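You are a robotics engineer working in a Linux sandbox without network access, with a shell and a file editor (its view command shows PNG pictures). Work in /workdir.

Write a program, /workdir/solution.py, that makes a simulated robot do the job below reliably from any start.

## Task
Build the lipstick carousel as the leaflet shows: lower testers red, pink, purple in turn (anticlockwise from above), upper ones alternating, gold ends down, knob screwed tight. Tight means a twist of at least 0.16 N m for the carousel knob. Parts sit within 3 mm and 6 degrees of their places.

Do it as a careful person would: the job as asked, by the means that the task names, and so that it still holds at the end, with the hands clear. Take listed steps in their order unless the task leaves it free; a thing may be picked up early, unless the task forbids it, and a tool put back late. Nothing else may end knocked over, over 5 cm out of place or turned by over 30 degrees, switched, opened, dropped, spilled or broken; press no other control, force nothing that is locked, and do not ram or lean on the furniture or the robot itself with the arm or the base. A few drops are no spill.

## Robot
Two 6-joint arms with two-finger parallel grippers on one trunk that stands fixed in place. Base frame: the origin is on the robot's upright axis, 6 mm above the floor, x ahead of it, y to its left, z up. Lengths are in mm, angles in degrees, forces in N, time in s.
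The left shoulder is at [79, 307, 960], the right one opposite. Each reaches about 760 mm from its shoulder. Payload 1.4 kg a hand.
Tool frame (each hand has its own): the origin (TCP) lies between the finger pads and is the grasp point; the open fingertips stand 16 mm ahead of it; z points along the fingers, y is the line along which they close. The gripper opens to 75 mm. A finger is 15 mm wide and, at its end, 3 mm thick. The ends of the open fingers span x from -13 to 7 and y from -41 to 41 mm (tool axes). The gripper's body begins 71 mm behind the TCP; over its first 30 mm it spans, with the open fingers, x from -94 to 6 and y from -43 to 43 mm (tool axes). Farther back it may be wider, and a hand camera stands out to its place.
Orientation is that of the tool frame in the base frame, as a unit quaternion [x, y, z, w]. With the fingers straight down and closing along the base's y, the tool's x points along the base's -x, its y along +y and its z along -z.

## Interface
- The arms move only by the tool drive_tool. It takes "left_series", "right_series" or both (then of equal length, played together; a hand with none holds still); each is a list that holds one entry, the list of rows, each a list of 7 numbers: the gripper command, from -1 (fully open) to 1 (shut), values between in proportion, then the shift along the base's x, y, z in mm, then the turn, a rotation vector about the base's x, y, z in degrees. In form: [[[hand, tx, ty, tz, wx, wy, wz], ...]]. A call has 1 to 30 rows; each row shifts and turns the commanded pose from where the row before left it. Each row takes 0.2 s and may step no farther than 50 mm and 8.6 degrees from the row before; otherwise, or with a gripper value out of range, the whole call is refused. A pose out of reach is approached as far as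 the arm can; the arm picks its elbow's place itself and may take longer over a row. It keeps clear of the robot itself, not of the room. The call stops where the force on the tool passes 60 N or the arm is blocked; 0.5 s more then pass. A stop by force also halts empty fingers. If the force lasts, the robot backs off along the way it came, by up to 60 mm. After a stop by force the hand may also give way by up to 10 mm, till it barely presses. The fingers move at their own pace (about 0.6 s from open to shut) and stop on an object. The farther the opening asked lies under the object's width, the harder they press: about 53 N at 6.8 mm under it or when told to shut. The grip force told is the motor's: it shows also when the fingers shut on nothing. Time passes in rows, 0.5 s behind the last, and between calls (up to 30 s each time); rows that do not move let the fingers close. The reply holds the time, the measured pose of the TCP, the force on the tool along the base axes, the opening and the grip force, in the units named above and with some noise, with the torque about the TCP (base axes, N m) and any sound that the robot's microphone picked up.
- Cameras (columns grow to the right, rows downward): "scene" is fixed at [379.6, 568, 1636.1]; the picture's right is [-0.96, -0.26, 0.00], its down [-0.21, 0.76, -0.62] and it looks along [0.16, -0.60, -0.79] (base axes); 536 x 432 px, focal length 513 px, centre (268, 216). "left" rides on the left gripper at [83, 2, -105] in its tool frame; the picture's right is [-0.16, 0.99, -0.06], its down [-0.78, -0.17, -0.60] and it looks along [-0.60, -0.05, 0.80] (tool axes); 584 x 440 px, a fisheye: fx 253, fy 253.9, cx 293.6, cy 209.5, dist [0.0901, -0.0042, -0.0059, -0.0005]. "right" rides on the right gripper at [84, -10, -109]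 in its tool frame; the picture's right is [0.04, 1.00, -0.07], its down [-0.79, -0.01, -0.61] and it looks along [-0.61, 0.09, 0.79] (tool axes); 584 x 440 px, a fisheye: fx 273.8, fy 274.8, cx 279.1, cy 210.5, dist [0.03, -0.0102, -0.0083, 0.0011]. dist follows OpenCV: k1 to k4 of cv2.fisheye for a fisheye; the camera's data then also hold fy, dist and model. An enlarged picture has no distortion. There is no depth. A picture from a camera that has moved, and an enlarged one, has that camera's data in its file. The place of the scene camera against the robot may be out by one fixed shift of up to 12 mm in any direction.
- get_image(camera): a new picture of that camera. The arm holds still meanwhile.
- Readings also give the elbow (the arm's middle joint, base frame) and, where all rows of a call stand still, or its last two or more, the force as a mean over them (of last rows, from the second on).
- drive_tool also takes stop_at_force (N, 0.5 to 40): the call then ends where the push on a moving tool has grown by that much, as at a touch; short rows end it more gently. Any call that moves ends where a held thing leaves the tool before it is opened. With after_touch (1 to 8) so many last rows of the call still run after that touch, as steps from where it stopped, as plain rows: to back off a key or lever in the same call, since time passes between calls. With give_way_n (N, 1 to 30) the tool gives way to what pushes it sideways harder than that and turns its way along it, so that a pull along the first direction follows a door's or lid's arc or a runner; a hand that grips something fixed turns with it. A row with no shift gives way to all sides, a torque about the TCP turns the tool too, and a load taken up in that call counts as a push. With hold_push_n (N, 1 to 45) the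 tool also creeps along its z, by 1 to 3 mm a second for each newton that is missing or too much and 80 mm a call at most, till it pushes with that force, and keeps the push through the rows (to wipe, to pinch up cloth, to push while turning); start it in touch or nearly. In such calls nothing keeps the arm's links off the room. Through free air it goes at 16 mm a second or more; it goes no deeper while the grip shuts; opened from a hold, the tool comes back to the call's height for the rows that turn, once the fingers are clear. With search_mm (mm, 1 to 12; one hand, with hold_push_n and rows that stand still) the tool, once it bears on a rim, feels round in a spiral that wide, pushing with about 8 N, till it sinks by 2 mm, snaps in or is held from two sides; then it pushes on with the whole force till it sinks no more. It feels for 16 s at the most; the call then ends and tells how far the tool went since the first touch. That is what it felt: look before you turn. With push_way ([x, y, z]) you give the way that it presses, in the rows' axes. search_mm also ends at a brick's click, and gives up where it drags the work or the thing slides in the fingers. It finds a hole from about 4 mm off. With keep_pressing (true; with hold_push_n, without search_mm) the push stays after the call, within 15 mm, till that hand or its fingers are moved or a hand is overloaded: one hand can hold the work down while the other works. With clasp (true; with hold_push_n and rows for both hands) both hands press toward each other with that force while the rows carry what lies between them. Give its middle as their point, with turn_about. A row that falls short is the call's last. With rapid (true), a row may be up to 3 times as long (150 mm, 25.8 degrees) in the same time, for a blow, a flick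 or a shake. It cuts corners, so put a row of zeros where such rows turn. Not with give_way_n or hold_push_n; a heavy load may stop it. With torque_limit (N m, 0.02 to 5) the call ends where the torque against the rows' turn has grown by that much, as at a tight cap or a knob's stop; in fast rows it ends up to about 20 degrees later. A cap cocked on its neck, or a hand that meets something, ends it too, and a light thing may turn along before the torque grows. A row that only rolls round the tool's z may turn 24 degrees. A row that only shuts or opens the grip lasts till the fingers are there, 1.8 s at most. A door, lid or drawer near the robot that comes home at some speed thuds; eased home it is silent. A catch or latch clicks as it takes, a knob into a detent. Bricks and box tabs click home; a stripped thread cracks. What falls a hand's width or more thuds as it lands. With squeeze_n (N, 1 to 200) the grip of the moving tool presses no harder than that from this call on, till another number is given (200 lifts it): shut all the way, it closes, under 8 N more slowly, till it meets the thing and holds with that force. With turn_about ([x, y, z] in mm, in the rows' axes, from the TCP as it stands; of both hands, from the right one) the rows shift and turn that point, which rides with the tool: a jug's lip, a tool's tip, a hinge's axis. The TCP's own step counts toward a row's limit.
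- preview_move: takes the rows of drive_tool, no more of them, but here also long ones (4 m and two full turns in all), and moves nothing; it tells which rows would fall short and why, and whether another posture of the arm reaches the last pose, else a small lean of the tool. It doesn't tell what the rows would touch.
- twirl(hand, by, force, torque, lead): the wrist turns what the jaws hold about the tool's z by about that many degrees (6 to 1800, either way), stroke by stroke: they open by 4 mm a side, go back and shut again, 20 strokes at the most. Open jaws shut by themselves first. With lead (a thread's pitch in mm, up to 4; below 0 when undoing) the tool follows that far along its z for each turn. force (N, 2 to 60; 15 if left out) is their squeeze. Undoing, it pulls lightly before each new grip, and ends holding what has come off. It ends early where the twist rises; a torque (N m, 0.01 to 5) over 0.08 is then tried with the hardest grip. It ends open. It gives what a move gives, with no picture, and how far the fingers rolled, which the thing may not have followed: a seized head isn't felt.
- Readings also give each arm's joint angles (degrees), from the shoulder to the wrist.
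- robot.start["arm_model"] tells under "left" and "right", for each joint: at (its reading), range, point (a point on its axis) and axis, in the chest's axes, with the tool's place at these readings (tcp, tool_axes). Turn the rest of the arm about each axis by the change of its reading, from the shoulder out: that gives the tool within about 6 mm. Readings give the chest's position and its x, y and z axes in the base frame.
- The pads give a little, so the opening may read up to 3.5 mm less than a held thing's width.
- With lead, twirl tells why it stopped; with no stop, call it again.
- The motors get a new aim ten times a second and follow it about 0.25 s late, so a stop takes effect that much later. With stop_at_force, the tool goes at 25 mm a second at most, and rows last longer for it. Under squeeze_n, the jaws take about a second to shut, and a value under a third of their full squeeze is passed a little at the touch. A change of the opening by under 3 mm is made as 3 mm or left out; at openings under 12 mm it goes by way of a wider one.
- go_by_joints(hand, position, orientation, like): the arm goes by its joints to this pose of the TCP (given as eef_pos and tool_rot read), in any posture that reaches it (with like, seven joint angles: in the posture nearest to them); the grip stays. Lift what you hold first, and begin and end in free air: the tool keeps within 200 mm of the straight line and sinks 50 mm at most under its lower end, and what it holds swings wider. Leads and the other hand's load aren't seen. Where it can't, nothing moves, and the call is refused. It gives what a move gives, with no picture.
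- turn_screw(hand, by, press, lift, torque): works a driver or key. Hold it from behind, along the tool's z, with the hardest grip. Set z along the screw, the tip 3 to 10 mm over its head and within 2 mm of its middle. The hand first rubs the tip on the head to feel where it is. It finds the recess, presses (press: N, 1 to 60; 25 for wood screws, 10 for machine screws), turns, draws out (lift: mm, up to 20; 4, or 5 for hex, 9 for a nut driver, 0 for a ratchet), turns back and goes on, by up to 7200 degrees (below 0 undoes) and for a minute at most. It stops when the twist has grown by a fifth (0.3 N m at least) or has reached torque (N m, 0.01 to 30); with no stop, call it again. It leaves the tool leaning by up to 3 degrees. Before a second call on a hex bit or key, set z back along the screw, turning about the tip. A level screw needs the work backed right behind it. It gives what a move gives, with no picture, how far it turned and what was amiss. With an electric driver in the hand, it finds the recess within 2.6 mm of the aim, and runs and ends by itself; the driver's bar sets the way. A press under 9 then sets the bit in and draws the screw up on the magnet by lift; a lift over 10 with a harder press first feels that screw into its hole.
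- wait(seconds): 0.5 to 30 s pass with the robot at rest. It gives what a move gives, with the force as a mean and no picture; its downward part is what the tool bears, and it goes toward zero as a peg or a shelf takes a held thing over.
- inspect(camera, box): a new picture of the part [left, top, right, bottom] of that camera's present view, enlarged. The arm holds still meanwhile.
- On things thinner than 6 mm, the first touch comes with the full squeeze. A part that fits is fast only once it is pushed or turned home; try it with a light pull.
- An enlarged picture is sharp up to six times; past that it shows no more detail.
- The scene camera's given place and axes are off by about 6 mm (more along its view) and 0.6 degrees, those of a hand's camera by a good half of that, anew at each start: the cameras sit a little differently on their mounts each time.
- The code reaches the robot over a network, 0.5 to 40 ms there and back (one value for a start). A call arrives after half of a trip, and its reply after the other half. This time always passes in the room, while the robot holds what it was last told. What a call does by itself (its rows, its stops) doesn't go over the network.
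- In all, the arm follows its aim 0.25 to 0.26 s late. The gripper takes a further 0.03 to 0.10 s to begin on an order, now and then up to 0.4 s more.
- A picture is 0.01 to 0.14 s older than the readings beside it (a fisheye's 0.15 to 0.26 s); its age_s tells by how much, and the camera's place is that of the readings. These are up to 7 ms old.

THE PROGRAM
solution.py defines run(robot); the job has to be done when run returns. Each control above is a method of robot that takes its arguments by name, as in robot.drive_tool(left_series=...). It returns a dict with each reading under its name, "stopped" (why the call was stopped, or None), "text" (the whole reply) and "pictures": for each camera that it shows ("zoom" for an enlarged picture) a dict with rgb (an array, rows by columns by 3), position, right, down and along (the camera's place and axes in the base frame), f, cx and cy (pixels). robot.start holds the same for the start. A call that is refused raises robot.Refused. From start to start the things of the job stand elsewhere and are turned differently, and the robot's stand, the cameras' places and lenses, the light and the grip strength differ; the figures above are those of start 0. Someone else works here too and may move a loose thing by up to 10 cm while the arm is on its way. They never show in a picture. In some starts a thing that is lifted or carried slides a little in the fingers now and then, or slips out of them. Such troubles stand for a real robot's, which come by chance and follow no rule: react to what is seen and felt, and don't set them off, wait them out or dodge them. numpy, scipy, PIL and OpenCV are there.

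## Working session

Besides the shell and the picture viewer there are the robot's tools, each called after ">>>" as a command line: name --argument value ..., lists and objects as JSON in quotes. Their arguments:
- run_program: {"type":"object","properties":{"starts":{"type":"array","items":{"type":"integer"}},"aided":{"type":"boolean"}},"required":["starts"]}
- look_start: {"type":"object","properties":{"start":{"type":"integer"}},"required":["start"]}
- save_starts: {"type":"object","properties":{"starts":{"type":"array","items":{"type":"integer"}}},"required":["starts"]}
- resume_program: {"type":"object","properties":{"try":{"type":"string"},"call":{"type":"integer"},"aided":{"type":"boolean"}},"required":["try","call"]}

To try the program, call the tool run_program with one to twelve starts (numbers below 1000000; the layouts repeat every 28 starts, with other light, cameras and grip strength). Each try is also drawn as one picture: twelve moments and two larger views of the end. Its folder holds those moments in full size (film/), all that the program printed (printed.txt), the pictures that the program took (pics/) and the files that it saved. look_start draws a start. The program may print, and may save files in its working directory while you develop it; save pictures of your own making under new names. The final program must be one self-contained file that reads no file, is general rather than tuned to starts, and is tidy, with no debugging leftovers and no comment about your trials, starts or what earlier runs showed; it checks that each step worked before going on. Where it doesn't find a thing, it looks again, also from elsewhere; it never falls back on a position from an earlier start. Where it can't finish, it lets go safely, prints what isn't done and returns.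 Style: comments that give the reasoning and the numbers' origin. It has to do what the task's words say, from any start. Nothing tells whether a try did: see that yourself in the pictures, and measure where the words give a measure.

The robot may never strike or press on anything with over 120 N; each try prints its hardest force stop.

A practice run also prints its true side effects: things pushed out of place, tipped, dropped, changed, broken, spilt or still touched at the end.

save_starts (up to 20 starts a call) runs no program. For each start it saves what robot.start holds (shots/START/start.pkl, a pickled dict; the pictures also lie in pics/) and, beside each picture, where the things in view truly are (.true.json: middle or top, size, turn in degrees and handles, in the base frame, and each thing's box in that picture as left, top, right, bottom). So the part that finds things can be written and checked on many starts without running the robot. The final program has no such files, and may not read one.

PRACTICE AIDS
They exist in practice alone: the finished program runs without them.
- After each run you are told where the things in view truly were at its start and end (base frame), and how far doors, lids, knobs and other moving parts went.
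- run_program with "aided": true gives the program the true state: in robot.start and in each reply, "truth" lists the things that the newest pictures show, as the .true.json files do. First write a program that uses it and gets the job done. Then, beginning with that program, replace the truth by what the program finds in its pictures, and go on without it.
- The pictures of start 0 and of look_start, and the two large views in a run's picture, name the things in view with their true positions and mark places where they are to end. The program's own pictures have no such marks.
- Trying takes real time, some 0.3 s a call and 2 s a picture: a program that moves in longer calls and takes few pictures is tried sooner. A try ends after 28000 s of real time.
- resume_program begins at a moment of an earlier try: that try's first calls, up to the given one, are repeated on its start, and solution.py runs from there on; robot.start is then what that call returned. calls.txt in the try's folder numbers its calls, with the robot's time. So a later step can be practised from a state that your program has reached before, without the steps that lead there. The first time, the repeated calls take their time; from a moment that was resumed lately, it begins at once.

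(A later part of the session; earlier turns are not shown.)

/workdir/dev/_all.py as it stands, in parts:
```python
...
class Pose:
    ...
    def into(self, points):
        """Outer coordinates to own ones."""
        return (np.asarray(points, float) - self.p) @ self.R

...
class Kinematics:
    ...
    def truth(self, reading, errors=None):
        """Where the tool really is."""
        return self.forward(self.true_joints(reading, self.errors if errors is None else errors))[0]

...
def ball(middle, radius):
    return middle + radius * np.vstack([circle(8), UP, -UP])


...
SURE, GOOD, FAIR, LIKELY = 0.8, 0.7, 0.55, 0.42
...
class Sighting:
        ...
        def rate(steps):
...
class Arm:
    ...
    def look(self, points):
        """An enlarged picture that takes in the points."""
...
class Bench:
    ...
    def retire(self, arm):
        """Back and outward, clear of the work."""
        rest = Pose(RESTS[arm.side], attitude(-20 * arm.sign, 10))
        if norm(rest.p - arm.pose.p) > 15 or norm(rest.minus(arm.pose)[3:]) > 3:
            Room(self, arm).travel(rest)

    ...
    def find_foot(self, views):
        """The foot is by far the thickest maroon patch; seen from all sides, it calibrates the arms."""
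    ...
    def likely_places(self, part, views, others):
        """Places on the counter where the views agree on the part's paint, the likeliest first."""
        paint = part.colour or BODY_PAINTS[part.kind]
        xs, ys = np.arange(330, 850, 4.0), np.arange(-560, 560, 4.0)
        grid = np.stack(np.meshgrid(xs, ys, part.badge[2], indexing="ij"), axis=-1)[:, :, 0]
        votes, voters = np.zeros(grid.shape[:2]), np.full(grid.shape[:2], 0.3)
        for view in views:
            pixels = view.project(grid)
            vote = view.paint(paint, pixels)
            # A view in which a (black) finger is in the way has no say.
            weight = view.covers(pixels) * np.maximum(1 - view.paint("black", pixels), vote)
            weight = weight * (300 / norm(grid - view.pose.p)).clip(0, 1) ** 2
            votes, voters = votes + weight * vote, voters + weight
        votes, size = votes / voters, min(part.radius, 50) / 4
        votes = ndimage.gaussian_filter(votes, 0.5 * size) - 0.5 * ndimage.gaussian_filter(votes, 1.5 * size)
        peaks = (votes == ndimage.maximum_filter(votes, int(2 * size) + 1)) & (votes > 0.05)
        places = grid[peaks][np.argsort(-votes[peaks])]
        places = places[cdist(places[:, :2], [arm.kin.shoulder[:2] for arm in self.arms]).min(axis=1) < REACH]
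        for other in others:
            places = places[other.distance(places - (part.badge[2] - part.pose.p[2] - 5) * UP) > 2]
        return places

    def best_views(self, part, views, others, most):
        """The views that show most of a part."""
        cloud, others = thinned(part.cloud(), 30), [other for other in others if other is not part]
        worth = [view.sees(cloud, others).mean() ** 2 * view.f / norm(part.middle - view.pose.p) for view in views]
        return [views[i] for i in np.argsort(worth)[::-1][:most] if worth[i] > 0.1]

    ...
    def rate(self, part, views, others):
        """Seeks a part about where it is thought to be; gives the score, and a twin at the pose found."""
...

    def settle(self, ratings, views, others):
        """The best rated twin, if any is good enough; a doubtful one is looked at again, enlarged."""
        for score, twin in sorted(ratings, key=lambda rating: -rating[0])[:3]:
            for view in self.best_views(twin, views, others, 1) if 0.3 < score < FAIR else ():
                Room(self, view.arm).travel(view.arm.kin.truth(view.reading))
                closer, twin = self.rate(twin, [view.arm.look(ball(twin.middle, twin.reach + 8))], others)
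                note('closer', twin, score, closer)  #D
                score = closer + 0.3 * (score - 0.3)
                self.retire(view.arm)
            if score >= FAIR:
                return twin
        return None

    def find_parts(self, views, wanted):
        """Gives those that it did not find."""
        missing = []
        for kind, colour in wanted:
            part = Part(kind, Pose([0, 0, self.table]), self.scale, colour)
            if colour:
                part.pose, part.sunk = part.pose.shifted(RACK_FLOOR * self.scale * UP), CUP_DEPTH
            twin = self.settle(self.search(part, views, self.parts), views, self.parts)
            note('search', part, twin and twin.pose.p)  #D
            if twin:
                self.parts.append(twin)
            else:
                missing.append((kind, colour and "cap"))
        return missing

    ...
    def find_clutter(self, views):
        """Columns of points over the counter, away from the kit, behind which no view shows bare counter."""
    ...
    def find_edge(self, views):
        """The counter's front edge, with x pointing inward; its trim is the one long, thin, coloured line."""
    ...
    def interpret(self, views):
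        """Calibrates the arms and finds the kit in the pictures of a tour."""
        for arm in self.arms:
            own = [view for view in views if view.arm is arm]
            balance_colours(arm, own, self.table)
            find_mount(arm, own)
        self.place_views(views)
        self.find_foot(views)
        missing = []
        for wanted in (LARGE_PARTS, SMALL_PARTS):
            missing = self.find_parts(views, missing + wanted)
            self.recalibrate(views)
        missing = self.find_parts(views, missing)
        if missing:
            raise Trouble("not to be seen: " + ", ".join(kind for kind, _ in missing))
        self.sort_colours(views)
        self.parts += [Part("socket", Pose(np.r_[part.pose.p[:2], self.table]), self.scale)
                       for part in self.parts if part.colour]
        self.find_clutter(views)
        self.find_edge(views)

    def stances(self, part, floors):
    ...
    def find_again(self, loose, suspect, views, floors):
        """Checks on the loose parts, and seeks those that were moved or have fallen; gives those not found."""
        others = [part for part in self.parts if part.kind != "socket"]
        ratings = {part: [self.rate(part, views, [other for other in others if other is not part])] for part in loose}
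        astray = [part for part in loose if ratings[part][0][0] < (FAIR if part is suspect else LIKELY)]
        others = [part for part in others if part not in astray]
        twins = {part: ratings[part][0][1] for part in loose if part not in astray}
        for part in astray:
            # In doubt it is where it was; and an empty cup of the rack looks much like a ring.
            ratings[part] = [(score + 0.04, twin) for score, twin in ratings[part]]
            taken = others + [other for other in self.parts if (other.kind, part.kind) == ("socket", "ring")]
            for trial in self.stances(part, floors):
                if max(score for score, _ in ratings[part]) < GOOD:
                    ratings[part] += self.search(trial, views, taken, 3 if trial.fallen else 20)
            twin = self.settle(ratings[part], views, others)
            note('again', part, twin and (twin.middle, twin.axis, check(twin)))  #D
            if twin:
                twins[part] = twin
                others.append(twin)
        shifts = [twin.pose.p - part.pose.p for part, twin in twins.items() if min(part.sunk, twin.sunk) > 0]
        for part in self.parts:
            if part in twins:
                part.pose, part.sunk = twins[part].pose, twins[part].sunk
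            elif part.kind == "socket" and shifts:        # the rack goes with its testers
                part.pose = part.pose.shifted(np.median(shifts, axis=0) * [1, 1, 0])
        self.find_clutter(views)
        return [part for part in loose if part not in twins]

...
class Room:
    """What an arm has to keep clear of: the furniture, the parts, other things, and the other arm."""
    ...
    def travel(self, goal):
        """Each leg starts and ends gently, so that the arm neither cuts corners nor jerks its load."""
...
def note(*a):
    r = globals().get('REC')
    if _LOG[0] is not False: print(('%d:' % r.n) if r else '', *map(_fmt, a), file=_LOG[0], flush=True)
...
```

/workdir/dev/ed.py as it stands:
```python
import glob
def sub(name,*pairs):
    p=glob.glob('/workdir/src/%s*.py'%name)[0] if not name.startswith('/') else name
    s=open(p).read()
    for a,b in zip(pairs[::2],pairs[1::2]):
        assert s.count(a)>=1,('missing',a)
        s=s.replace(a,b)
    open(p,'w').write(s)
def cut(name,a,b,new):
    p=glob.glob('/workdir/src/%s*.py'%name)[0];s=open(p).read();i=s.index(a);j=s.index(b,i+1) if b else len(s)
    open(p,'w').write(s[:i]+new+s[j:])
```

View /workdir/dev/a.png

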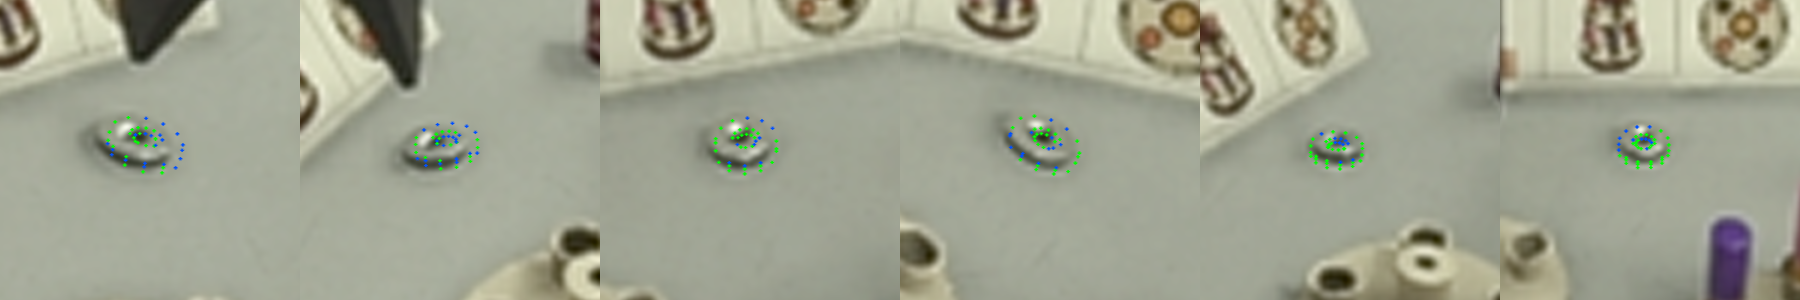

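```bash
cd /workdir/dev; python - <<'E'
from ed import *
cut('60','    def settle','    def find_parts','''    def settle(self, ratings, views, others, trusted=FAIR):
        """The best rated twin, if any is good enough; a doubtful one is looked at again, enlarged.

        A far ring is 12 pixels wide and its outline tells little, so the order of the ratings counts too.
        """
        score, twin = max(ratings, key=lambda rating: rating[0], default=(0, None))
        if score >= trusted:
            return twin
        order = np.argsort([-score - 0.15 * 0.8 ** rank for rank, (score, _) in enumerate(ratings)])
        for score, twin in (ratings[i] for i in order[:3 + len(ratings) // 20]):
            for view in self.best_views(twin, views, others, 1) if score > 0.3 else ():
                Room(self, view.arm).travel(view.arm.kin.truth(view.reading))
                closer, twin = self.rate(twin, [view.arm.look(ball(twin.middle, twin.reach + 8))], others)
                note('closer', twin, twin.middle, score, closer)  #D
                self.retire(view.arm)
                if closer + 0.3 * (score - 0.3) >= FAIR:
                    return twin
        return None

''')
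sub('60',"twin = self.settle(ratings[part], views, others)","twin = self.settle(ratings[part], views, others, GOOD)",
"        self.find_clutter(views)\n        self.find_edge(views)\n","        self.find_clutter(views)\n",
"        self.find_foot(views)\n","        self.find_foot(views)\n        self.find_edge(views)\n",
'''        for other in others:
            places = places[other.distance''','''        places = places[self.edge.into(places)[:, 0] > 5]
        for other in others:
            places = places[other.distance''')
E
grep -h "closer" ../runs/04[0-6]*/log.txt ../runs/03*/log.txt | awk '{$1="";print}' | sort | awk '{printf "%s;", $0} NR%6==0{print ""}' | head -60
```

```text
 closer drum 0.53 0.55; closer pink tester 0.53 0.59; closer pink tester 0.54 0.58; closer red tester 0.48 0.60; closer red tester 0.48 0.69; closer red tester 0.49 0.70;
 closer red tester 0.53 0.65; closer red tester 0.55 0.69; closer ring 0.40 0.33; closer ring 0.40 0.33; closer ring 0.40 0.36; closer ring 0.40 0.37;
 closer ring 0.40 0.38; closer ring 0.41 0.38; closer ring 0.41 0.39; closer ring 0.43 0.34; closer ring 0.43 0.40; closer ring 0.46 0.32;
 closer ring 0.47 0.39; closer ring 0.48 0.32; closer ring 0.48 0.35; closer ring 0.48 0.41; closer ring 0.48 0.84; closer ring 0.49 0.29;
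 closer ring 0.49 0.32; closer ring 0.49 0.33; closer ring 0.49 0.33; closer ring 0.49 0.33; closer ring 0.49 0.34; closer ring 0.49 0.39;
 closer ring 0.50 0.31; closer ring 0.50 0.37; closer ring 0.50 0.38; closer ring 0.50 0.42; closer ring 0.51 0.00; closer ring 0.51 0.00;
 closer ring 0.51 0.00; closer ring 0.51 0.29; closer ring 0.51 0.30; closer ring 0.51 0.32; closer ring 0.51 0.32; closer ring 0.51 0.33;
 closer ring 0.51 0.33; closer ring 0.51 0.33; closer ring 0.51 0.37; closer ring 0.51 0.38; closer ring 0.51 0.39; closer ring 0.51 0.40;
 closer ring 0.51 0.49; closer ring 0.51 0.49; closer ring 0.51 0.80; closer ring 0.51 0.84; closer ring 0.52 0.56; closer ring 0.53 0.39;
 closer ring 0.54 0.77; closer ring 0.55 0.44; closer ring 0.55 0.47; closer ring 0.55 0.47; closer ring 0.55 0.83; closer ring 0.55 0.83;
```

```bash
cd /workdir && ls && wc -l src/* && cat src/60_bench*
```

```text
dev
final_v1.py
final_v2.py
pics
runs
shots
solution.py
src
src_old1
src_old2
src_old3
src_old4
src_old5
src_old6
src_old7
src_old8
start0
   140 src/00_head.py
   128 src/10_kin.py
   311 src/20_shapes.py
   428 src/30_vision.py
   212 src/40_arm.py
    86 src/50_calib.py
   335 src/60_bench.py
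   127 src/70_plan.py
   515 src/80_build.py
   170 src/85_knob.py
   228 src/90_main.py
  2680 total
# --------------------------------------------------------------------------
# The bench: what stands where
# --------------------------------------------------------------------------

LARGE_PARTS = [(kind, None) for kind in ("large plate", "small plate", "drum")]
SMALL_PARTS = ([("tester", colour) for colour in 2 * CAP_COLOURS]
               + [(kind, None) for kind in ("spacer", "knob", "ring", "ring")])
BODY_PAINTS = {"foot": "maroon", "large plate": "cream", "small plate": "cream", "drum": "maroon", "spacer": "maroon",
               "knob": "gold", "ring": "steel"}
RACK_FLOOR, RACK_TOP = SOCKET[2][1], SOCKET[-1][1]
REACH = 785.0       # on the counter, no fingertip gets farther from its shoulder
RESTS = {"left": (340, 310, 1030), "right": (240, -470, 1000)}      # the left arm has a shelf behind it
# Lookout posts (x, y outward, z, heading inward, tilt).  Near the middle they clear the
# post on a counter of ordinary height; together they vary every joint, for the calibration.
LOOKOUTS = [(350, 280, 1040, 25, 15), (400, 150, 1030, 30, 15), (400, 90, 1030, 0, 22), (450, 130, 1030, 15, 40),
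            (450, 240, 1030, -20, 22), (450, 400, 1000, 10, 20), (520, 380, 950, 50, 25), (560, 320, 930, 70, 32),
            (590, 310, 930, 25, 28)]


class Bench:
    def __init__(self, robot):
        self.robot = robot
        self.arms = self.left, self.right = Arm(robot, "left"), Arm(robot, "right")
        self.left.other, self.right.other = self.right, self.left
        self.parts, self.foot, self.edge, self.clutter = [], None, None, np.zeros((0, 3))
        self.scale, self.table = 1.0, 740.0     # first guesses; both are measured in the survey

    def retire(self, arm):
        """Back and outward, clear of the work."""
        rest = Pose(RESTS[arm.side], attitude(-20 * arm.sign, 10))
        if norm(rest.p - arm.pose.p) > 15 or norm(rest.minus(arm.pose)[3:]) > 3:
            Room(self, arm).travel(rest)

    def tour(self, arm):
        """Wide pictures from all lookout posts that an empty hand can go to."""
        views = []
        for x, y, z, heading, tilt in () if arm.held else LOOKOUTS:
            pose, room = Pose([x, arm.sign * y, z], attitude(-arm.sign * heading, tilt)), Room(self, arm)
            if room.gap(arm.posture_for(pose)[0]) > ENOUGH:
                room.travel(pose)
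                arm.open_wide()
                views.append(arm.look(arm.camera.out([[-0.9, -0.25, 1], [0.9, -0.25, 1]])))
        self.retire(arm)
        return views

    def overview(self, arm):
        """A hand's whole picture, with the grain smoothed away."""
        picture = self.robot.get_image(camera=arm.side)["pictures"][arm.side]
        return cv2.GaussianBlur(np.float32(picture["rgb"]), (0, 0), 1.5)

    def change(self, arm, before):
        """How much the counter has changed since a resting hand's overview; the hand may have crept by a pixel."""
        pixels = np.float32([arm.fisheye(box(range(400, 780, 4), range(-440, 441, 4), [self.table + 10]))])
        now, then, high, low = (cv2.remap(image, pixels, None, cv2.INTER_LINEAR)[0] for image in
                                (self.overview(arm), before, cv2.dilate(before, None), cv2.erode(before, None)))
        now, scale = now / np.median(now, axis=0), np.median(then, axis=0)
        return np.maximum(now - high / scale, low / scale - now).max()

    def steady_tour(self):
        """Each arm tours while the other keeps watch; if something is moved meanwhile, they begin anew."""
        for arm in self.arms:
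            self.retire(arm)
        for _ in range(3):
            views, changes = [], []
            for arm in self.arms:
                before = self.overview(arm.other)
                views += self.tour(arm)
                changes.append(self.change(arm.other, before))
            note('overview change', changes)  #D
            if max(changes) < 0.17:       # of the counter's brightness; the grain makes about 0.05
                break
        return views

    def place_views(self, views):
        for view in views:
            arm = view.arm
            tool = arm.kin.truth(view.reading)
            view.expected = view.pose = tool @ arm.mount()
            view.hands[0] = HandAt(arm.shape, tool, view.reading.opening)

    def fit_arms(self, views, finds):
        sightings = [sighting for find in finds for sighting in find.sightings]
        for find in finds:
            for sighting in find.sightings:
                sighting.part = find.original
        for slack in (300, 30, 6, 3, 2, 1.5):
            if slack < 5:
                for sighting in sightings:
                    sighting.trace()
                    sighting.match(slack)
            calibrate(self, sightings, slack)
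        note('calib', len(sightings), np.array([v.pose.minus(v.arm.kin.truth(v.reading) @ v.arm.mount()) for v in views]).std(0), np.mean([s.share() for s in sightings]), 100 * self.scale, self.table)  #D
        self.place_views(views)

    def find_foot(self, views):
        """The foot is by far the thickest maroon patch; seen from all sides, it calibrates the arms."""
        places = []
        for view in views:
            maroon = cv2.medianBlur(np.uint8(suits(view.shades(), "maroon") > 0.5), 9)
            _, thickness, _, pixel = cv2.minMaxLoc(cv2.distanceTransform(maroon, cv2.DIST_L2, 3))
            place = view.on_level(pixel, self.table)
            if thickness * view.pose.into(place)[2] / view.f > 25:
                places.append(place)
        if len(places) < 4:
            raise Trouble("the carousel's foot is not to be seen")
        self.foot = Part("foot", Pose(np.median(places, axis=0)), self.scale)
        self.parts.append(self.foot)
        for shift, angle in ((14, 2.5), (3, 0.6)):
            finds = [Find([view], self.foot, Belief(self.foot.pose, shift, shift, angle, angle, view.expected.p))
                     for view in views]
            least = 0.85 * np.median([find.edges for find in finds])
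            self.fit_arms(views, [find for find in finds if find.edges > least])

    def likely_places(self, part, views, others):
        """Places on the counter where the views agree on the part's paint, the likeliest first."""
        paint = part.colour or BODY_PAINTS[part.kind]
        xs, ys = np.arange(330, 850, 4.0), np.arange(-560, 560, 4.0)
        grid = np.stack(np.meshgrid(xs, ys, part.badge[2], indexing="ij"), axis=-1)[:, :, 0]
        votes, voters = np.zeros(grid.shape[:2]), np.full(grid.shape[:2], 0.3)
        for view in views:
            pixels = view.project(grid)
            vote = view.paint(paint, pixels)
            # A view in which a (black) finger is in the way has no say.
            weight = view.covers(pixels) * np.maximum(1 - view.paint("black", pixels), vote)
            weight = weight * (300 / norm(grid - view.pose.p)).clip(0, 1) ** 2
            votes, voters = votes + weight * vote, voters + weight
        votes, size = votes / voters, min(part.radius, 50) / 4
        votes = ndimage.gaussian_filter(votes, 0.5 * size) - 0.5 * ndimage.gaussian_filter(votes, 1.5 * size)
        peaks = (votes == ndimage.maximum_filter(votes, int(2 * size) + 1)) & (votes > 0.05)
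        places = grid[peaks][np.argsort(-votes[peaks])]
        places = places[cdist(places[:, :2], [arm.kin.shoulder[:2] for arm in self.arms]).min(axis=1) < REACH]
        places = places[self.edge.into(places)[:, 0] > 5]
        for other in others:
            places = places[other.distance(places - (part.badge[2] - part.pose.p[2] - 5) * UP) > 2]
        return places

    def best_views(self, part, views, others, most):
        """The views that show most of a part."""
        cloud, others = thinned(part.cloud(), 30), [other for other in others if other is not part]
        worth = [view.sees(cloud, others).mean() ** 2 * view.f / norm(part.middle - view.pose.p) for view in views]
        return [views[i] for i in np.argsort(worth)[::-1][:most] if worth[i] > 0.1]

    def bareness(self, find, others):
        """How much of what shows right round a find is grey; a print on a box has no counter round it."""
        points = np.r_[find.part.middle[:2], self.table] + (find.part.reach + 6) * circle(24)
        shades = [view.pick(view.shades(), view.project(points[view.sees(points, others, find.part)]))[:, 1]
                  for view in (sighting.view for sighting in find.sightings)]
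        return np.mean(np.concatenate([[0], *shades]) < 0.25)

    def rate(self, part, views, others):
        """Seeks a part about where it is thought to be; gives the score, and a twin at the pose found."""
        find = Find(self.best_views(part, views, others, 3), part, resting(part, 2.0), others)
        score = find.score * (1.0 if part.colour else min(1.0, 0.4 + self.bareness(find, others)))
        if find.part.fallen and not part.colour:        # only a tester is long enough to lean on something
            score *= 0.92 * (abs(wrap(find.part.lean, 90)) < 10)
        note('  candidate', part, find.part.middle, find.part.lean, find.score, score)  #D
        return score * all(other.distance(find.part.middle[None])[0] > 5 for other in others), find.part

    def search(self, part, views, others, most=20):
        """Rates the likeliest places on the counter for a part with the lean and the height that it has."""
        ratings, cups = [], len(part.shape.cups)
        spins = range(0, 360, 30) if part.fallen else range(0, 360 // cups, 15) if cups else ()
        for place in self.likely_places(part, views, others)[:most]:
            trial = part.at(part.pose.shifted(place - part.badge))
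            if spins:
                chosen = self.best_views(trial, views, others, 1 + part.fallen)
                trial = max((Find(chosen, part, resting(trial.at(trial.pose.turned([0, 0, spin], place)), 4.0), others)
                             for spin in spins), key=lambda find: find.score).part
            ratings.append(self.rate(trial, views, others))
            if max(score for score, _ in ratings) > (GOOD if len(ratings) < 6 else FAIR):
                break
        return ratings

    def settle(self, ratings, views, others, trusted=FAIR):
        """The best rated twin, if any is good enough; a doubtful one is looked at again, enlarged.

        A far ring is 12 pixels wide and its outline tells little, so the order of the ratings counts too.
        """
        score, twin = max(ratings, key=lambda rating: rating[0], default=(0, None))
        if score >= trusted:
            return twin
        order = np.argsort([-score - 0.15 * 0.8 ** rank for rank, (score, _) in enumerate(ratings)])
        for score, twin in (ratings[i] for i in order[:3 + len(ratings) // 20]):
            for view in self.best_views(twin, views, others, 1) if score > 0.3 else ():
                Room(self, view.arm).travel(view.arm.kin.truth(view.reading))
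                closer, twin = self.rate(twin, [view.arm.look(ball(twin.middle, twin.reach + 8))], others)
                note('closer', twin, twin.middle, score, closer)  #D
                self.retire(view.arm)
                if closer + 0.3 * (score - 0.3) >= FAIR:
                    return twin
        return None

    def find_parts(self, views, wanted):
        """Gives those that it did not find."""
        missing = []
        for kind, colour in wanted:
            part = Part(kind, Pose([0, 0, self.table]), self.scale, colour)
            if colour:
                part.pose, part.sunk = part.pose.shifted(RACK_FLOOR * self.scale * UP), CUP_DEPTH
            twin = self.settle(self.search(part, views, self.parts), views, self.parts)
            note('search', part, twin and twin.pose.p)  #D
            if twin:
                self.parts.append(twin)
            else:
                missing.append((kind, colour and "cap"))
        return missing

    def sort_colours(self, views):
        """Shares out the colours among the testers, two of each; that is surer than naming each on its own."""
        testers, colours, costs = [part for part in self.parts if part.colour], 2 * CAP_COLOURS, []
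        for tester in testers:
            shades = [view.pick(view.shades(), view.project(points))
                      for view in self.best_views(tester, views, self.parts, 6)
                      for paint, points in Sighting(view, tester, self.parts).painted().items() if paint != "gold"]
            hue, saturation, brightness = np.vstack(shades or [[0, 0, 1]]).T[:3]
            off = np.median([wrap(hue), saturation, np.log(brightness)], axis=1) - [CAP_SHADES[c] for c in colours]
            costs.append(norm(off / SHADE_SPREAD) ** 2)
            note('  shade', tester, off[0] + CAP_SHADES[colours[0]], costs[-1][:5])  #D
        for i, j in zip(*linear_sum_assignment(costs)):
            testers[i].colour = colours[j]

    def recalibrate(self, views):
        finds = []
        for part in self.parts:
            belief = Belief(part.pose, 1.8, 1.2, 0, spin_of(part, 1))
            most = 3 if part.colour else len(views) if part.radius > 50 else 6      # wide discs tell the most
            finds += [Find([view], part, belief, self.parts) for view in self.best_views(part, views, self.parts, most)]
        self.fit_arms(views, [find for find in finds if find.edges > 0.5 and find.fit > 0.55])

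    def find_clutter(self, views):
        """Columns of points over the counter, away from the kit, behind which no view shows bare counter."""
        levels = self.table + np.arange(7, 100, 7)
        points = box(np.arange(400, 740, 6), np.arange(-560, 520, 6), levels)
        bare, filled = np.zeros(len(points)), np.zeros(len(points))
        for view in views:
            pixels = view.project(points)
            saturation, brightness = view.pick(view.shades(), pixels).T[1:3]
            bare += view.covers(pixels) & (saturation < 0.35) & (brightness > 0.6)
            filled += view.covers(pixels) & (saturation > 0.35)
        solid = (bare < 1) & (filled >= 3)
        for part in self.parts:
            solid[solid] = part.distance(points[solid]) > 14
        self.clutter = points[np.logical_and.accumulate(solid.reshape(-1, len(levels)), axis=1).ravel()]

    def find_edge(self, views):
        """The counter's front edge, with x pointing inward; its trim is the one long, thin, coloured line."""
        xs, ys = np.arange(220, 520, 2), np.arange(-450, 451, 10)
        grid, ridges = box(xs, ys, [self.table]).reshape(len(xs), len(ys), 3), 0.0
        for view in views:
            pixels = view.project(grid)
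            ridges += ndimage.white_tophat(view.pick(view.shades(), pixels)[..., 1], (9, 1)) * view.covers(pixels)

        def strength(line):
            rows = np.searchsorted(xs[:-1], line[0] - np.tan(np.radians(line[1])) * ys)
            return np.median(ridges[rows, range(len(ys))])

        x, angle = max(itertools.product(xs, np.arange(-15, 15, 0.25)), key=strength)
        self.edge = Pose([x, 0, self.table], turn([0, 0, angle]))
        note('edge', x, angle, strength((x, angle)), max(strength(l) for l in itertools.product(xs, np.arange(-15, 15, 0.5)) if abs(l[0] - x) > 14))  #D

    def interpret(self, views):
        """Calibrates the arms and finds the kit in the pictures of a tour."""
        for arm in self.arms:
            own = [view for view in views if view.arm is arm]
            balance_colours(arm, own, self.table)
            find_mount(arm, own)
        self.place_views(views)
        self.find_foot(views)
        self.find_edge(views)
        missing = []
        for wanted in (LARGE_PARTS, SMALL_PARTS):
            missing = self.find_parts(views, missing + wanted)
            self.recalibrate(views)
        missing = self.find_parts(views, missing)
        if missing:
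            raise Trouble("not to be seen: " + ", ".join(kind for kind, _ in missing))
        self.sort_colours(views)
        self.parts += [Part("socket", Pose(np.r_[part.pose.p[:2], self.table]), self.scale)
                       for part in self.parts if part.colour]
        self.find_clutter(views)

    def stances(self, part, floors):
        """Twins of a part in the ways in which it may have come to rest on floors of these heights."""
        leans = {"tester": (0, 90, 50), "knob": (0, 90, 180)}.get(part.kind, [0] if len(part.shape.cups) else (0, 90))
        for lean, floor in itertools.product(leans, floors):
            twin = part.at(Pose([0, 0, floor + part.radius * np.sin(np.radians(lean))], turn([lean, 0, 0])))
            twin.sunk = -1.0
            if floor > self.table and part.colour:      # in a cup, or across the cups
                twin.sunk = -1.0 if lean else CUP_DEPTH
                twin.pose = twin.pose.shifted(10.0 * (lean == 90) * UP)
            yield twin

    def find_again(self, loose, suspect, views, floors):
        """Checks on the loose parts, and seeks those that were moved or have fallen; gives those not found."""
        others = [part for part in self.parts if part.kind != "socket"]
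        ratings = {part: [self.rate(part, views, [other for other in others if other is not part])] for part in loose}
        astray = [part for part in loose if ratings[part][0][0] < (FAIR if part is suspect else LIKELY)]
        others = [part for part in others if part not in astray]
        twins = {part: ratings[part][0][1] for part in loose if part not in astray}
        for part in astray:
            # In doubt it is where it was; and an empty cup of the rack looks much like a ring.
            ratings[part] = [(score + 0.04, twin) for score, twin in ratings[part]]
            taken = others + [other for other in self.parts if (other.kind, part.kind) == ("socket", "ring")]
            for trial in self.stances(part, floors):
                if max(score for score, _ in ratings[part]) < GOOD:
                    ratings[part] += self.search(trial, views, taken, 3 if trial.fallen else 20)
            twin = self.settle(ratings[part], views, others, GOOD)
            note('again', part, twin and (twin.middle, twin.axis, check(twin)))  #D
            if twin:
                twins[part] = twin
                others.append(twin)
        shifts = [twin.pose.p - part.pose.p for part, twin in twins.items() if min(part.sunk, twin.sunk) > 0]
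        for part in self.parts:
            if part in twins:
                part.pose, part.sunk = twins[part].pose, twins[part].sunk
            elif part.kind == "socket" and shifts:        # the rack goes with its testers
                part.pose = part.pose.shifted(np.median(shifts, axis=0) * [1, 1, 0])
        self.find_clutter(views)
        return [part for part in loose if part not in twins]

    def survey(self):
        """Tours until the whole kit is found."""
        for _ in range(3):
            try:
                return self.interpret(self.steady_tour())
            except Trouble as trouble:
                print(f"Looking again, for {trouble}.")
                note('AGAIN', trouble)  #D
                self.parts, self.scale = [], 1.0
                for arm in self.arms:
                    arm.kin.errors = ERROR_MEAN.copy()
                    arm.refresh()
        raise Trouble("the kit was not found complete")
```

```bash
cd /workdir && diff final_v2.py <(dev/build.sh final >/dev/null; cat solution.py); cat dev/build.sh; cat src/00_head.py; cat src/90_main.py; cat dev/t67.py
```

```text
1424a1425
>         places = places[self.edge.into(places)[:, 0] > 5]
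1465,1468c1466,1476
<     def settle(self, ratings, views, others):
<         """The best rated twin, if any is good enough; a doubtful one is looked at again, enlarged."""
<         for score, twin in sorted(ratings, key=lambda rating: -rating[0])[:3]:
<             for view in self.best_views(twin, views, others, 1) if 0.3 < score < FAIR else ():
---
>     def settle(self, ratings, views, others, trusted=FAIR):
>         """The best rated twin, if any is good enough; a doubtful one is looked at again, enlarged.
> 
>         A far ring is 12 pixels wide and its outline tells little, so the order of the ratings counts too.
>         """
>         score, twin = max(ratings, key=lambda rating: rating[0], default=(0, None))
>         if score >= trusted:
>             return twin
>         order = np.argsort([-score - 0.15 * 0.8 ** rank for rank, (score, _) in enumerate(ratings)])
>         for score, twin in (ratings[i] for i in order[:3 + len(ratings) // 20]):
>             for view in self.best_views(twin, views, others, 1) if score > 0.3 else ():
1471d1478
<                 score = closer + 0.3 * (score - 0.3)
1473,1474c1480,1481
<             if score >= FAIR:
<                 return twin
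---
>                 if closer + 0.3 * (score - 0.3) >= FAIR:
>                     return twin
1549a1557
>         self.find_edge(views)
1561d1568
<         self.find_edge(views)
1588c1595
<             twin = self.settle(ratings[part], views, others)
---
>             twin = self.settle(ratings[part], views, others, GOOD)
#!/bin/bash
# usage: build.sh [extra files...]  -> dev solution with recorder ; build.sh final
cd /workdir
if [ "$1" = final ]; then cat src/[0-9]*.py | grep -v '#D$' > solution.py; else cat src/[0-9]*.py dev/hooks.py "$@" dev/rec.py > solution.py; fi
python -c "import ast;ast.parse(open('solution.py').read())" && wc -l solution.py
"""Builds the lipstick carousel with two soft arms, guided by the hand cameras.

The leaflet's order: thrust ring, large plate, six testers, spacer tube, thrust
ring, small plate, four testers, sign drum, knob.

The arms' readings are several degrees off, far more than the fits allow.  So
the program first calibrates both arms on the carousel's foot, then finds every
part by matching its outline, and steers each grip and each fit by what the
cameras show: one hand works while the other looks on from the side.

Units are mm, degrees (radians where said), N and s; places are in the base frame.
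"""
import contextlib
import copy
import itertools

import cv2
import numpy as np
from scipy import ndimage
from scipy.optimize import linear_sum_assignment
from scipy.sparse.csgraph import shortest_path
from scipy.spatial import ConvexHull
from scipy.spatial.distance import cdist
from scipy.spatial.transform import Rotation

UP = np.array([0.0, 0.0, 1.0])


class Trouble(Exception):
    """A step did not work out; the caller may try it anew."""


class Unfinished(Exception):
    """No further try would help."""


class BadHold(Trouble):
    """The part has to be set down and gripped anew."""


class Lost(Trouble):
    def __init__(self, part):
        super().__init__(f"the {part} is not seen where it should be")
        self.part = part


# --------------------------------------------------------------------------
# Geometry
# --------------------------------------------------------------------------

def norm(v):
    return np.linalg.norm(v, axis=-1)


def unit(v):
    v = np.asarray(v, float)
    return v / np.maximum(norm(v), 1e-9)[..., None]


def turn(degrees):
    """Matrix of a rotation vector."""
    return cv2.Rodrigues(np.radians(np.asarray(degrees, float)))[0]


def turn_of(matrix):
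    """Rotation vector of a matrix."""
    return Rotation.from_matrix(matrix).as_rotvec(degrees=True)


def turn_onto(a, b):
    """The shortest rotation vector that takes direction a to direction b."""
    axis = np.cross(a, b)
    return unit(axis) * np.degrees(np.arctan2(norm(axis), np.dot(a, b)))


def level(heading):
    """The level unit vector of a heading."""
    return np.array([np.cos(np.radians(heading)), np.sin(np.radians(heading)), 0.0])


def bearing(v):
    return np.degrees(np.arctan2(v[1], v[0]))


def wrap(angle, period=360.0):
    return (angle + period / 2) % period - period / 2


def box(xs, ys, zs):
    return np.array(list(itertools.product(xs, ys, zs)), float)


def attitude(heading, tilt, roll=0.0):
    """Tool axes with the fingers tilted from straight down toward a heading.

    Without roll the jaws close along a level line and the camera hangs under the hand.
    """
    return turn([0, 0, heading]) @ turn([0, -tilt, 0]) @ np.diag([-1.0, 1.0, -1.0]) @ turn([0, 0, roll])


def heading_of(axes):
    return wrap(bearing(axes[:, 1]) - 90.0)


class Pose:
    """A place p and axes R."""

    def __init__(self, p, R=None):
        self.p = np.array(p, float)
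        self.R = np.eye(3) if R is None else np.array(R, float)

    def __matmul__(self, other):
        return Pose(self.p + self.R @ other.p, self.R @ other.R)

    def inverse(self):
        return Pose(-self.R.T @ self.p, self.R.T)

    def out(self, points):
        """Own coordinates to outer ones."""
        return np.asarray(points, float) @ self.R.T + self.p

    def into(self, points):
        """Outer coordinates to own ones."""
        return (np.asarray(points, float) - self.p) @ self.R

    def shifted(self, by):
        return Pose(self.p + by, self.R)

    def turned(self, by, about):
        Q = turn(by)
        return Pose(about + Q @ (self.p - about), Q @ self.R)

    def plus(self, step):
        """Shifted by step[:3] and turned by step[3:] about its own origin."""
        return Pose(self.p + step[:3], turn(step[3:]) @ self.R)

    def minus(self, other):
        return np.r_[self.p - other.p, turn_of(self.R @ other.R.T)]


# --------------------------------------------------------------------------
# The job, step by step
# --------------------------------------------------------------------------

COLUMN = ("foot", "ring", "large plate", "spacer", "ring", "small plate", "drum", "knob")
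COLOURS = {"large plate": ("red", "pink", "purple"), "small plate": ("brown", "orange")}    # anticlockwise


class Builder(Screwer):
    def loose(self, kind, colour=None):
        """The parts of a kind that are not yet mounted, the nearest first."""
        parts = [part for part in self.bench.parts
                 if (part.kind, part.colour) == (kind, colour) and part not in self.stack]
        return sorted(parts, key=lambda part: norm(part.pose.p - self.nearest_arm(part.pose.p).kin.shoulder))

    def holder(self):
        return next((arm for arm in self.bench.arms if arm.held), None)

    def held(self):
        return self.holder() and self.holder().held

    def nearest_arm(self, place):
        return min(self.bench.arms, key=lambda arm: norm(place - arm.kin.shoulder))

    def worth_later(self, part):
        """How well a part can be gripped when its turn comes; of the rings, the second one's turn."""
        before = COLUMN[:len(COLUMN) - COLUMN[::-1].index(part.kind)]
        gone = [other for other in self.bench.parts
                if other is not part and (other.kind in before or other.colour and "drum" in before)]
        return self.later(gone).plan(part, None)[0]

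    def bring_nearer(self, part):
        """Moves a part to where it can be gripped well; one that stands on its head is laid on its side."""
        self.part, (_, arm, grip) = part, self.plan(part.reversed() if part.lean > 170 else part, None)
        if part.fallen and not arm:
            _, arm, grip = self.plan_stopgap(part)
        if not arm:
            return self.drag(part)
        self.pick(arm, part, grip)
        if arm.held:
            self.sight_held(arm)
            self.set_down(arm)
            self.sight_loose(arm, part)
            self.side = 0.0

    def first_rings(self):
        """A ring that the carousel would cut off later goes on first."""
        rings = self.loose("ring")
        return [ring for ring in rings if not self.side and self.worth_later(ring) <= 0] or rings

    def clear_behind(self):
        """Parts that the growing carousel would cut off are fetched out while only the post is in the way."""
        for kind in COLUMN[3:]:
            for part in 4 * self.loose(kind):
                if self.worth_later(part) > 0:
                    break
                self.bring_nearer(part)

    def fetch(self, parts, seat):
        """Takes one of some like parts (rather an early one) so that it can go on a seat; gives the arm."""
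        for _ in range(7):
            if self.holder():
                return self.holder()
            plans = [self.plan(part, seat) for part in parts]
            number = np.argmax([worth - 0.5 * rank for rank, (worth, _, _) in enumerate(plans)])
            self.part, (_, arm, grip) = parts[number], plans[number]
            if arm:
                self.pick(arm, self.part, grip)
            else:
                self.bring_nearer(self.part)
        raise Trouble(f"no good grip on the {self.part} was found")

    def next_cup(self, plate, arm):
        """The cups are filled clockwise, and the plate is turned on so that the next one faces the arm."""
        count, near = len(plate.shape.cups), bearing(arm.kin.shoulder - self.foot.pose.p)

        def offset(number):
            return wrap(bearing(cup_of(plate, number) - plate.pose.p) - near)

        if not plate.riders:
            return min(range(count), key=lambda number: abs(offset(number) - 57 + 180 / count))
        number = (list(plate.riders)[-1] - 1) % count
        for _ in range(4):
            if abs(offset(number)) > 58 and not self.holder():
                self.swing(arm, plate, np.clip(35 - offset(number), -90, 90))
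        return number

    def step(self):
        """Does the next thing that the leaflet shows; tells whether that was the last."""
        column = [part for part in self.stack if not part.colour]
        top, self.cup = column[-1], None
        self.part = self.held()
        if len(top.riders) < len(top.shape.cups):
            rack = np.mean([socket.pose.p for socket in self.loose("socket")], axis=0)
            self.cup = self.next_cup(top, self.nearest_arm(rack))
            colours = COLOURS[top.kind]
            # The first tester sets where the order begins.
            first, colour = next(((cup, rider.colour) for cup, rider in top.riders.items()), (self.cup, colours[0]))
            colour = colours[(colours.index(colour) + self.cup - first) % len(colours)]
            self.put_in_cup(self.fetch(self.loose("tester", colour), cup_of(top, self.cup)), top, self.cup)
            top.riders[self.cup] = self.part
        elif top.kind == "drum":
            self.start_knob(self.fetch(self.loose("knob"), self.foot.top))
        elif top.kind == "knob":
            self.tighten(min(self.bench.arms, key=lambda arm: norm(arm.pose.p - top.pose.p)), top)
        elif top is self.foot:
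            self.put_on_post(self.holder() or self.fetch(self.first_rings(), self.seat()))
        else:
            if len(column) == 2 and not self.holder():
                self.clear_behind()
            self.put_on_post(self.fetch(self.loose(COLUMN[len(column)]), self.seat()))
        return top.kind == "knob"

    def withdraw(self, arm):
        """Lifts the hand, with or without a part, out of whatever it was at."""
        if arm.held and not grips(arm, arm.held):
            arm.held = None
        on_post = arm.held and norm((arm.held.middle - self.foot.top)[:2]) < 15
        if on_post and arm.held.kind == "knob" and arm.held.pose.p[2] < self.foot.top[2]:
            self.caught(arm, arm.pose)      # or the whole carousel would come along
        if arm.held:
            rise = self.foot.top[2] + 15 - arm.held.pose.p[2] if on_post else 25.0
        else:
            if arm.grip > 0.99:
                arm.set_fingers(width_of(self.part or self.stack[-1]) + SLACK)
            rise = 30.0 if Room(self.bench, arm).gap(arm.posture) < AMPLE else 0.0
        if rise > 0:
            arm.follow([arm.pose.shifted(rise * UP)], 6)

    def find_stack(self, views):
        """The carousel is known by its uppermost disc; with testers on it, that shows poorly anywhere else."""
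        bench, disc = self.bench, (self.plates() or [self.foot])[-1]
        others = [part for part in bench.parts if part not in self.stack and part is not self.part]
        here = Find(bench.best_views(disc, views, bench.parts, 3), disc, self.mounted(disc, 2.0), bench.parts)
        ratings = [(here.score, here.part)] + (bench.search(disc, views, others, 3) if here.score < GOOD else [])
        score, twin = max(ratings, key=lambda rating: rating[0])
        note('stack', here.score, score, twin.pose.minus(disc.pose))  #D
        if score > FAIR:
            self.shift_stack(twin.pose.p - disc.pose.p)

    def resurvey(self):
        bench = self.bench
        views = bench.steady_tour()
        self.find_stack(views)
        loose = [part for part in bench.parts if part.kind != "socket" and part not in (*self.stack, self.held())]
        floors = [bench.table + height * bench.scale for height in (0, RACK_FLOOR, RACK_TOP)]
        floors += [cup_of(plate, 0)[2] for plate in self.plates()]
        if self.part in bench.find_again(loose, self.part, views, floors):
            raise Lost(self.part)

    def slid_home(self, arm, part):
        """Whether a part that left the fingers over its seat has found that by itself."""
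        plate = part.colour and self.plates()[-1]
        try:
            self.verify(arm, part, cup_of(plate, self.cup) if plate else self.seat())
        except Lost:
            return False
        if plate:
            plate.riders[self.cup] = part
        return True

    def recover(self, trouble, tries):
        """Gets clear, and finds out how things stand after a trouble."""
        arms, part, lost = self.bench.arms, self.part, getattr(trouble, "part", None)
        worker = self.holder() or min(arms, key=lambda arm: norm(arm.pose.p - (part or self.foot).top))
        self.find_stack([worker.other.look(ball(self.foot.pose.p + 60 * UP, 150))])
        for arm in arms:
            self.withdraw(arm)
        if worker.held:
            self.watch(worker.other)
            self.sight_held(worker)
            if tries % 3 == 2 or isinstance(trouble, BadHold):
                self.set_down(worker)
        elif part and part.kind != "knob" and norm((part.pose.p - self.foot.pose.p)[:2]) < self.foot.radius:
            if self.slid_home(worker, part):
                return
        if part and not worker.held or lost not in (None, worker.held):
            self.resurvey()
        for plate in self.plates()[-1:] if self.cup is not None or lost else ():
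            for arm in arms:
                if not arm.held:
                    self.watch(arm)
            self.sight_plate(worker.other if worker.held else worker, plate)
        if worker.held:
            self.watch(worker.other)

    def build(self):
        done, tries, trouble = False, 0, None
        while not done:
            checkpoint(self)  #D
            count = len(self.stack)
            try:
                if trouble:
                    self.recover(trouble, tries - 1)
                trouble = None
                done = self.step()
            except Trouble as new:
                print(f"Trouble: {new}.")
                note('TROUBLE', new)  #D
                trouble, tries = new.with_traceback(None), tries + 1
            if len(self.stack) > count:
                tries = int(bool(trouble))
            if tries > 7:
                raise Unfinished(str(trouble))
            self.side = (0, 24, -24)[tries % 3]

    def to_do(self):
        left = [str(part) for part in self.bench.parts if part.kind != "socket" and part not in self.stack]
        return ", ".join([*left, "tightening the knob"])


def run(robot):
    bench, builder = Bench(robot), None
    try:
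        bench.survey()
        builder = Builder(bench)
        builder.build()
    except (Trouble, Unfinished) as reason:
        print(f"Not finished, for {reason}. Still to do: {builder.to_do() if builder else 'everything'}.")
    for arm in bench.arms:
        try:
            if builder:
                builder.withdraw(arm)
            if arm.held:
                builder.set_down(arm)
            bench.retire(arm)
        except Trouble as trouble:
            print(f"The {arm.side} hand stays where it is, for {trouble}.")
from lib import *
def tours(run,B,a0,a1):
    V=[]
    for f in sorted(glob.glob('/workdir/runs/%s/pics/*zoom.json'%run),key=lambda f:int(f.split('/')[-1].split('_')[0])):
        n=int(f.split('/')[-1].split('_')[0]);c=json.load(open(f))
        if not(a0<=n<=a1 and c['f']<330): continue
        c['rgb']=cv2.imread(f[:-4]+'png')[:,:,::-1].copy();arm=B.left if c['position'][1]>0 else B.right
        tool=camera_pose(c)@arm.given_mount.inverse();q=arm.posture_for(tool)[0]
        for _ in range(8):
            p,J=arm.kin.jacobian(q);q=q+np.linalg.lstsq(J,tool.minus(p),rcond=None)[0]
        first=not V or V[-1].arm is not arm
        prev=arm.posture_for(Pose(RESTS[arm.side], attitude(-20 * arm.sign, 10)))[0] if first else arm.reading.joints
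        arm.reading=Reading(q,np.sign(q[0]-prev[0]),75.);arm.refresh();o=arm.other
        o.reading=Reading(o.posture_for(Pose(RESTS[o.side], attitude(-20 * o.sign, 10)))[0],0,75.);o.refresh()
        v=View(c,arm.camera,arm.gains,[arm.hand(),o.hand()]);v.arm,v.reading=arm,arm.reading;V.append(v)
    return V
if __name__=='__main__':
    c=sorted(glob.glob('/workdir/runs/048_start150/ck_*'),key=lambda s:int(s.split('_')[-1][:-4]))
    b=restore(c[-1]);B=b.bench;b.shift_stack(np.array([-5.,2,0]));b.part=b.loose('ring')[0];print(b.part.pose.p)
    V=tours('047_start150',B,380,424);print(len(V))
    B.steady_tour=lambda:V
    try:b.resurvey()
    except Exception as e:print(repr(e))
```

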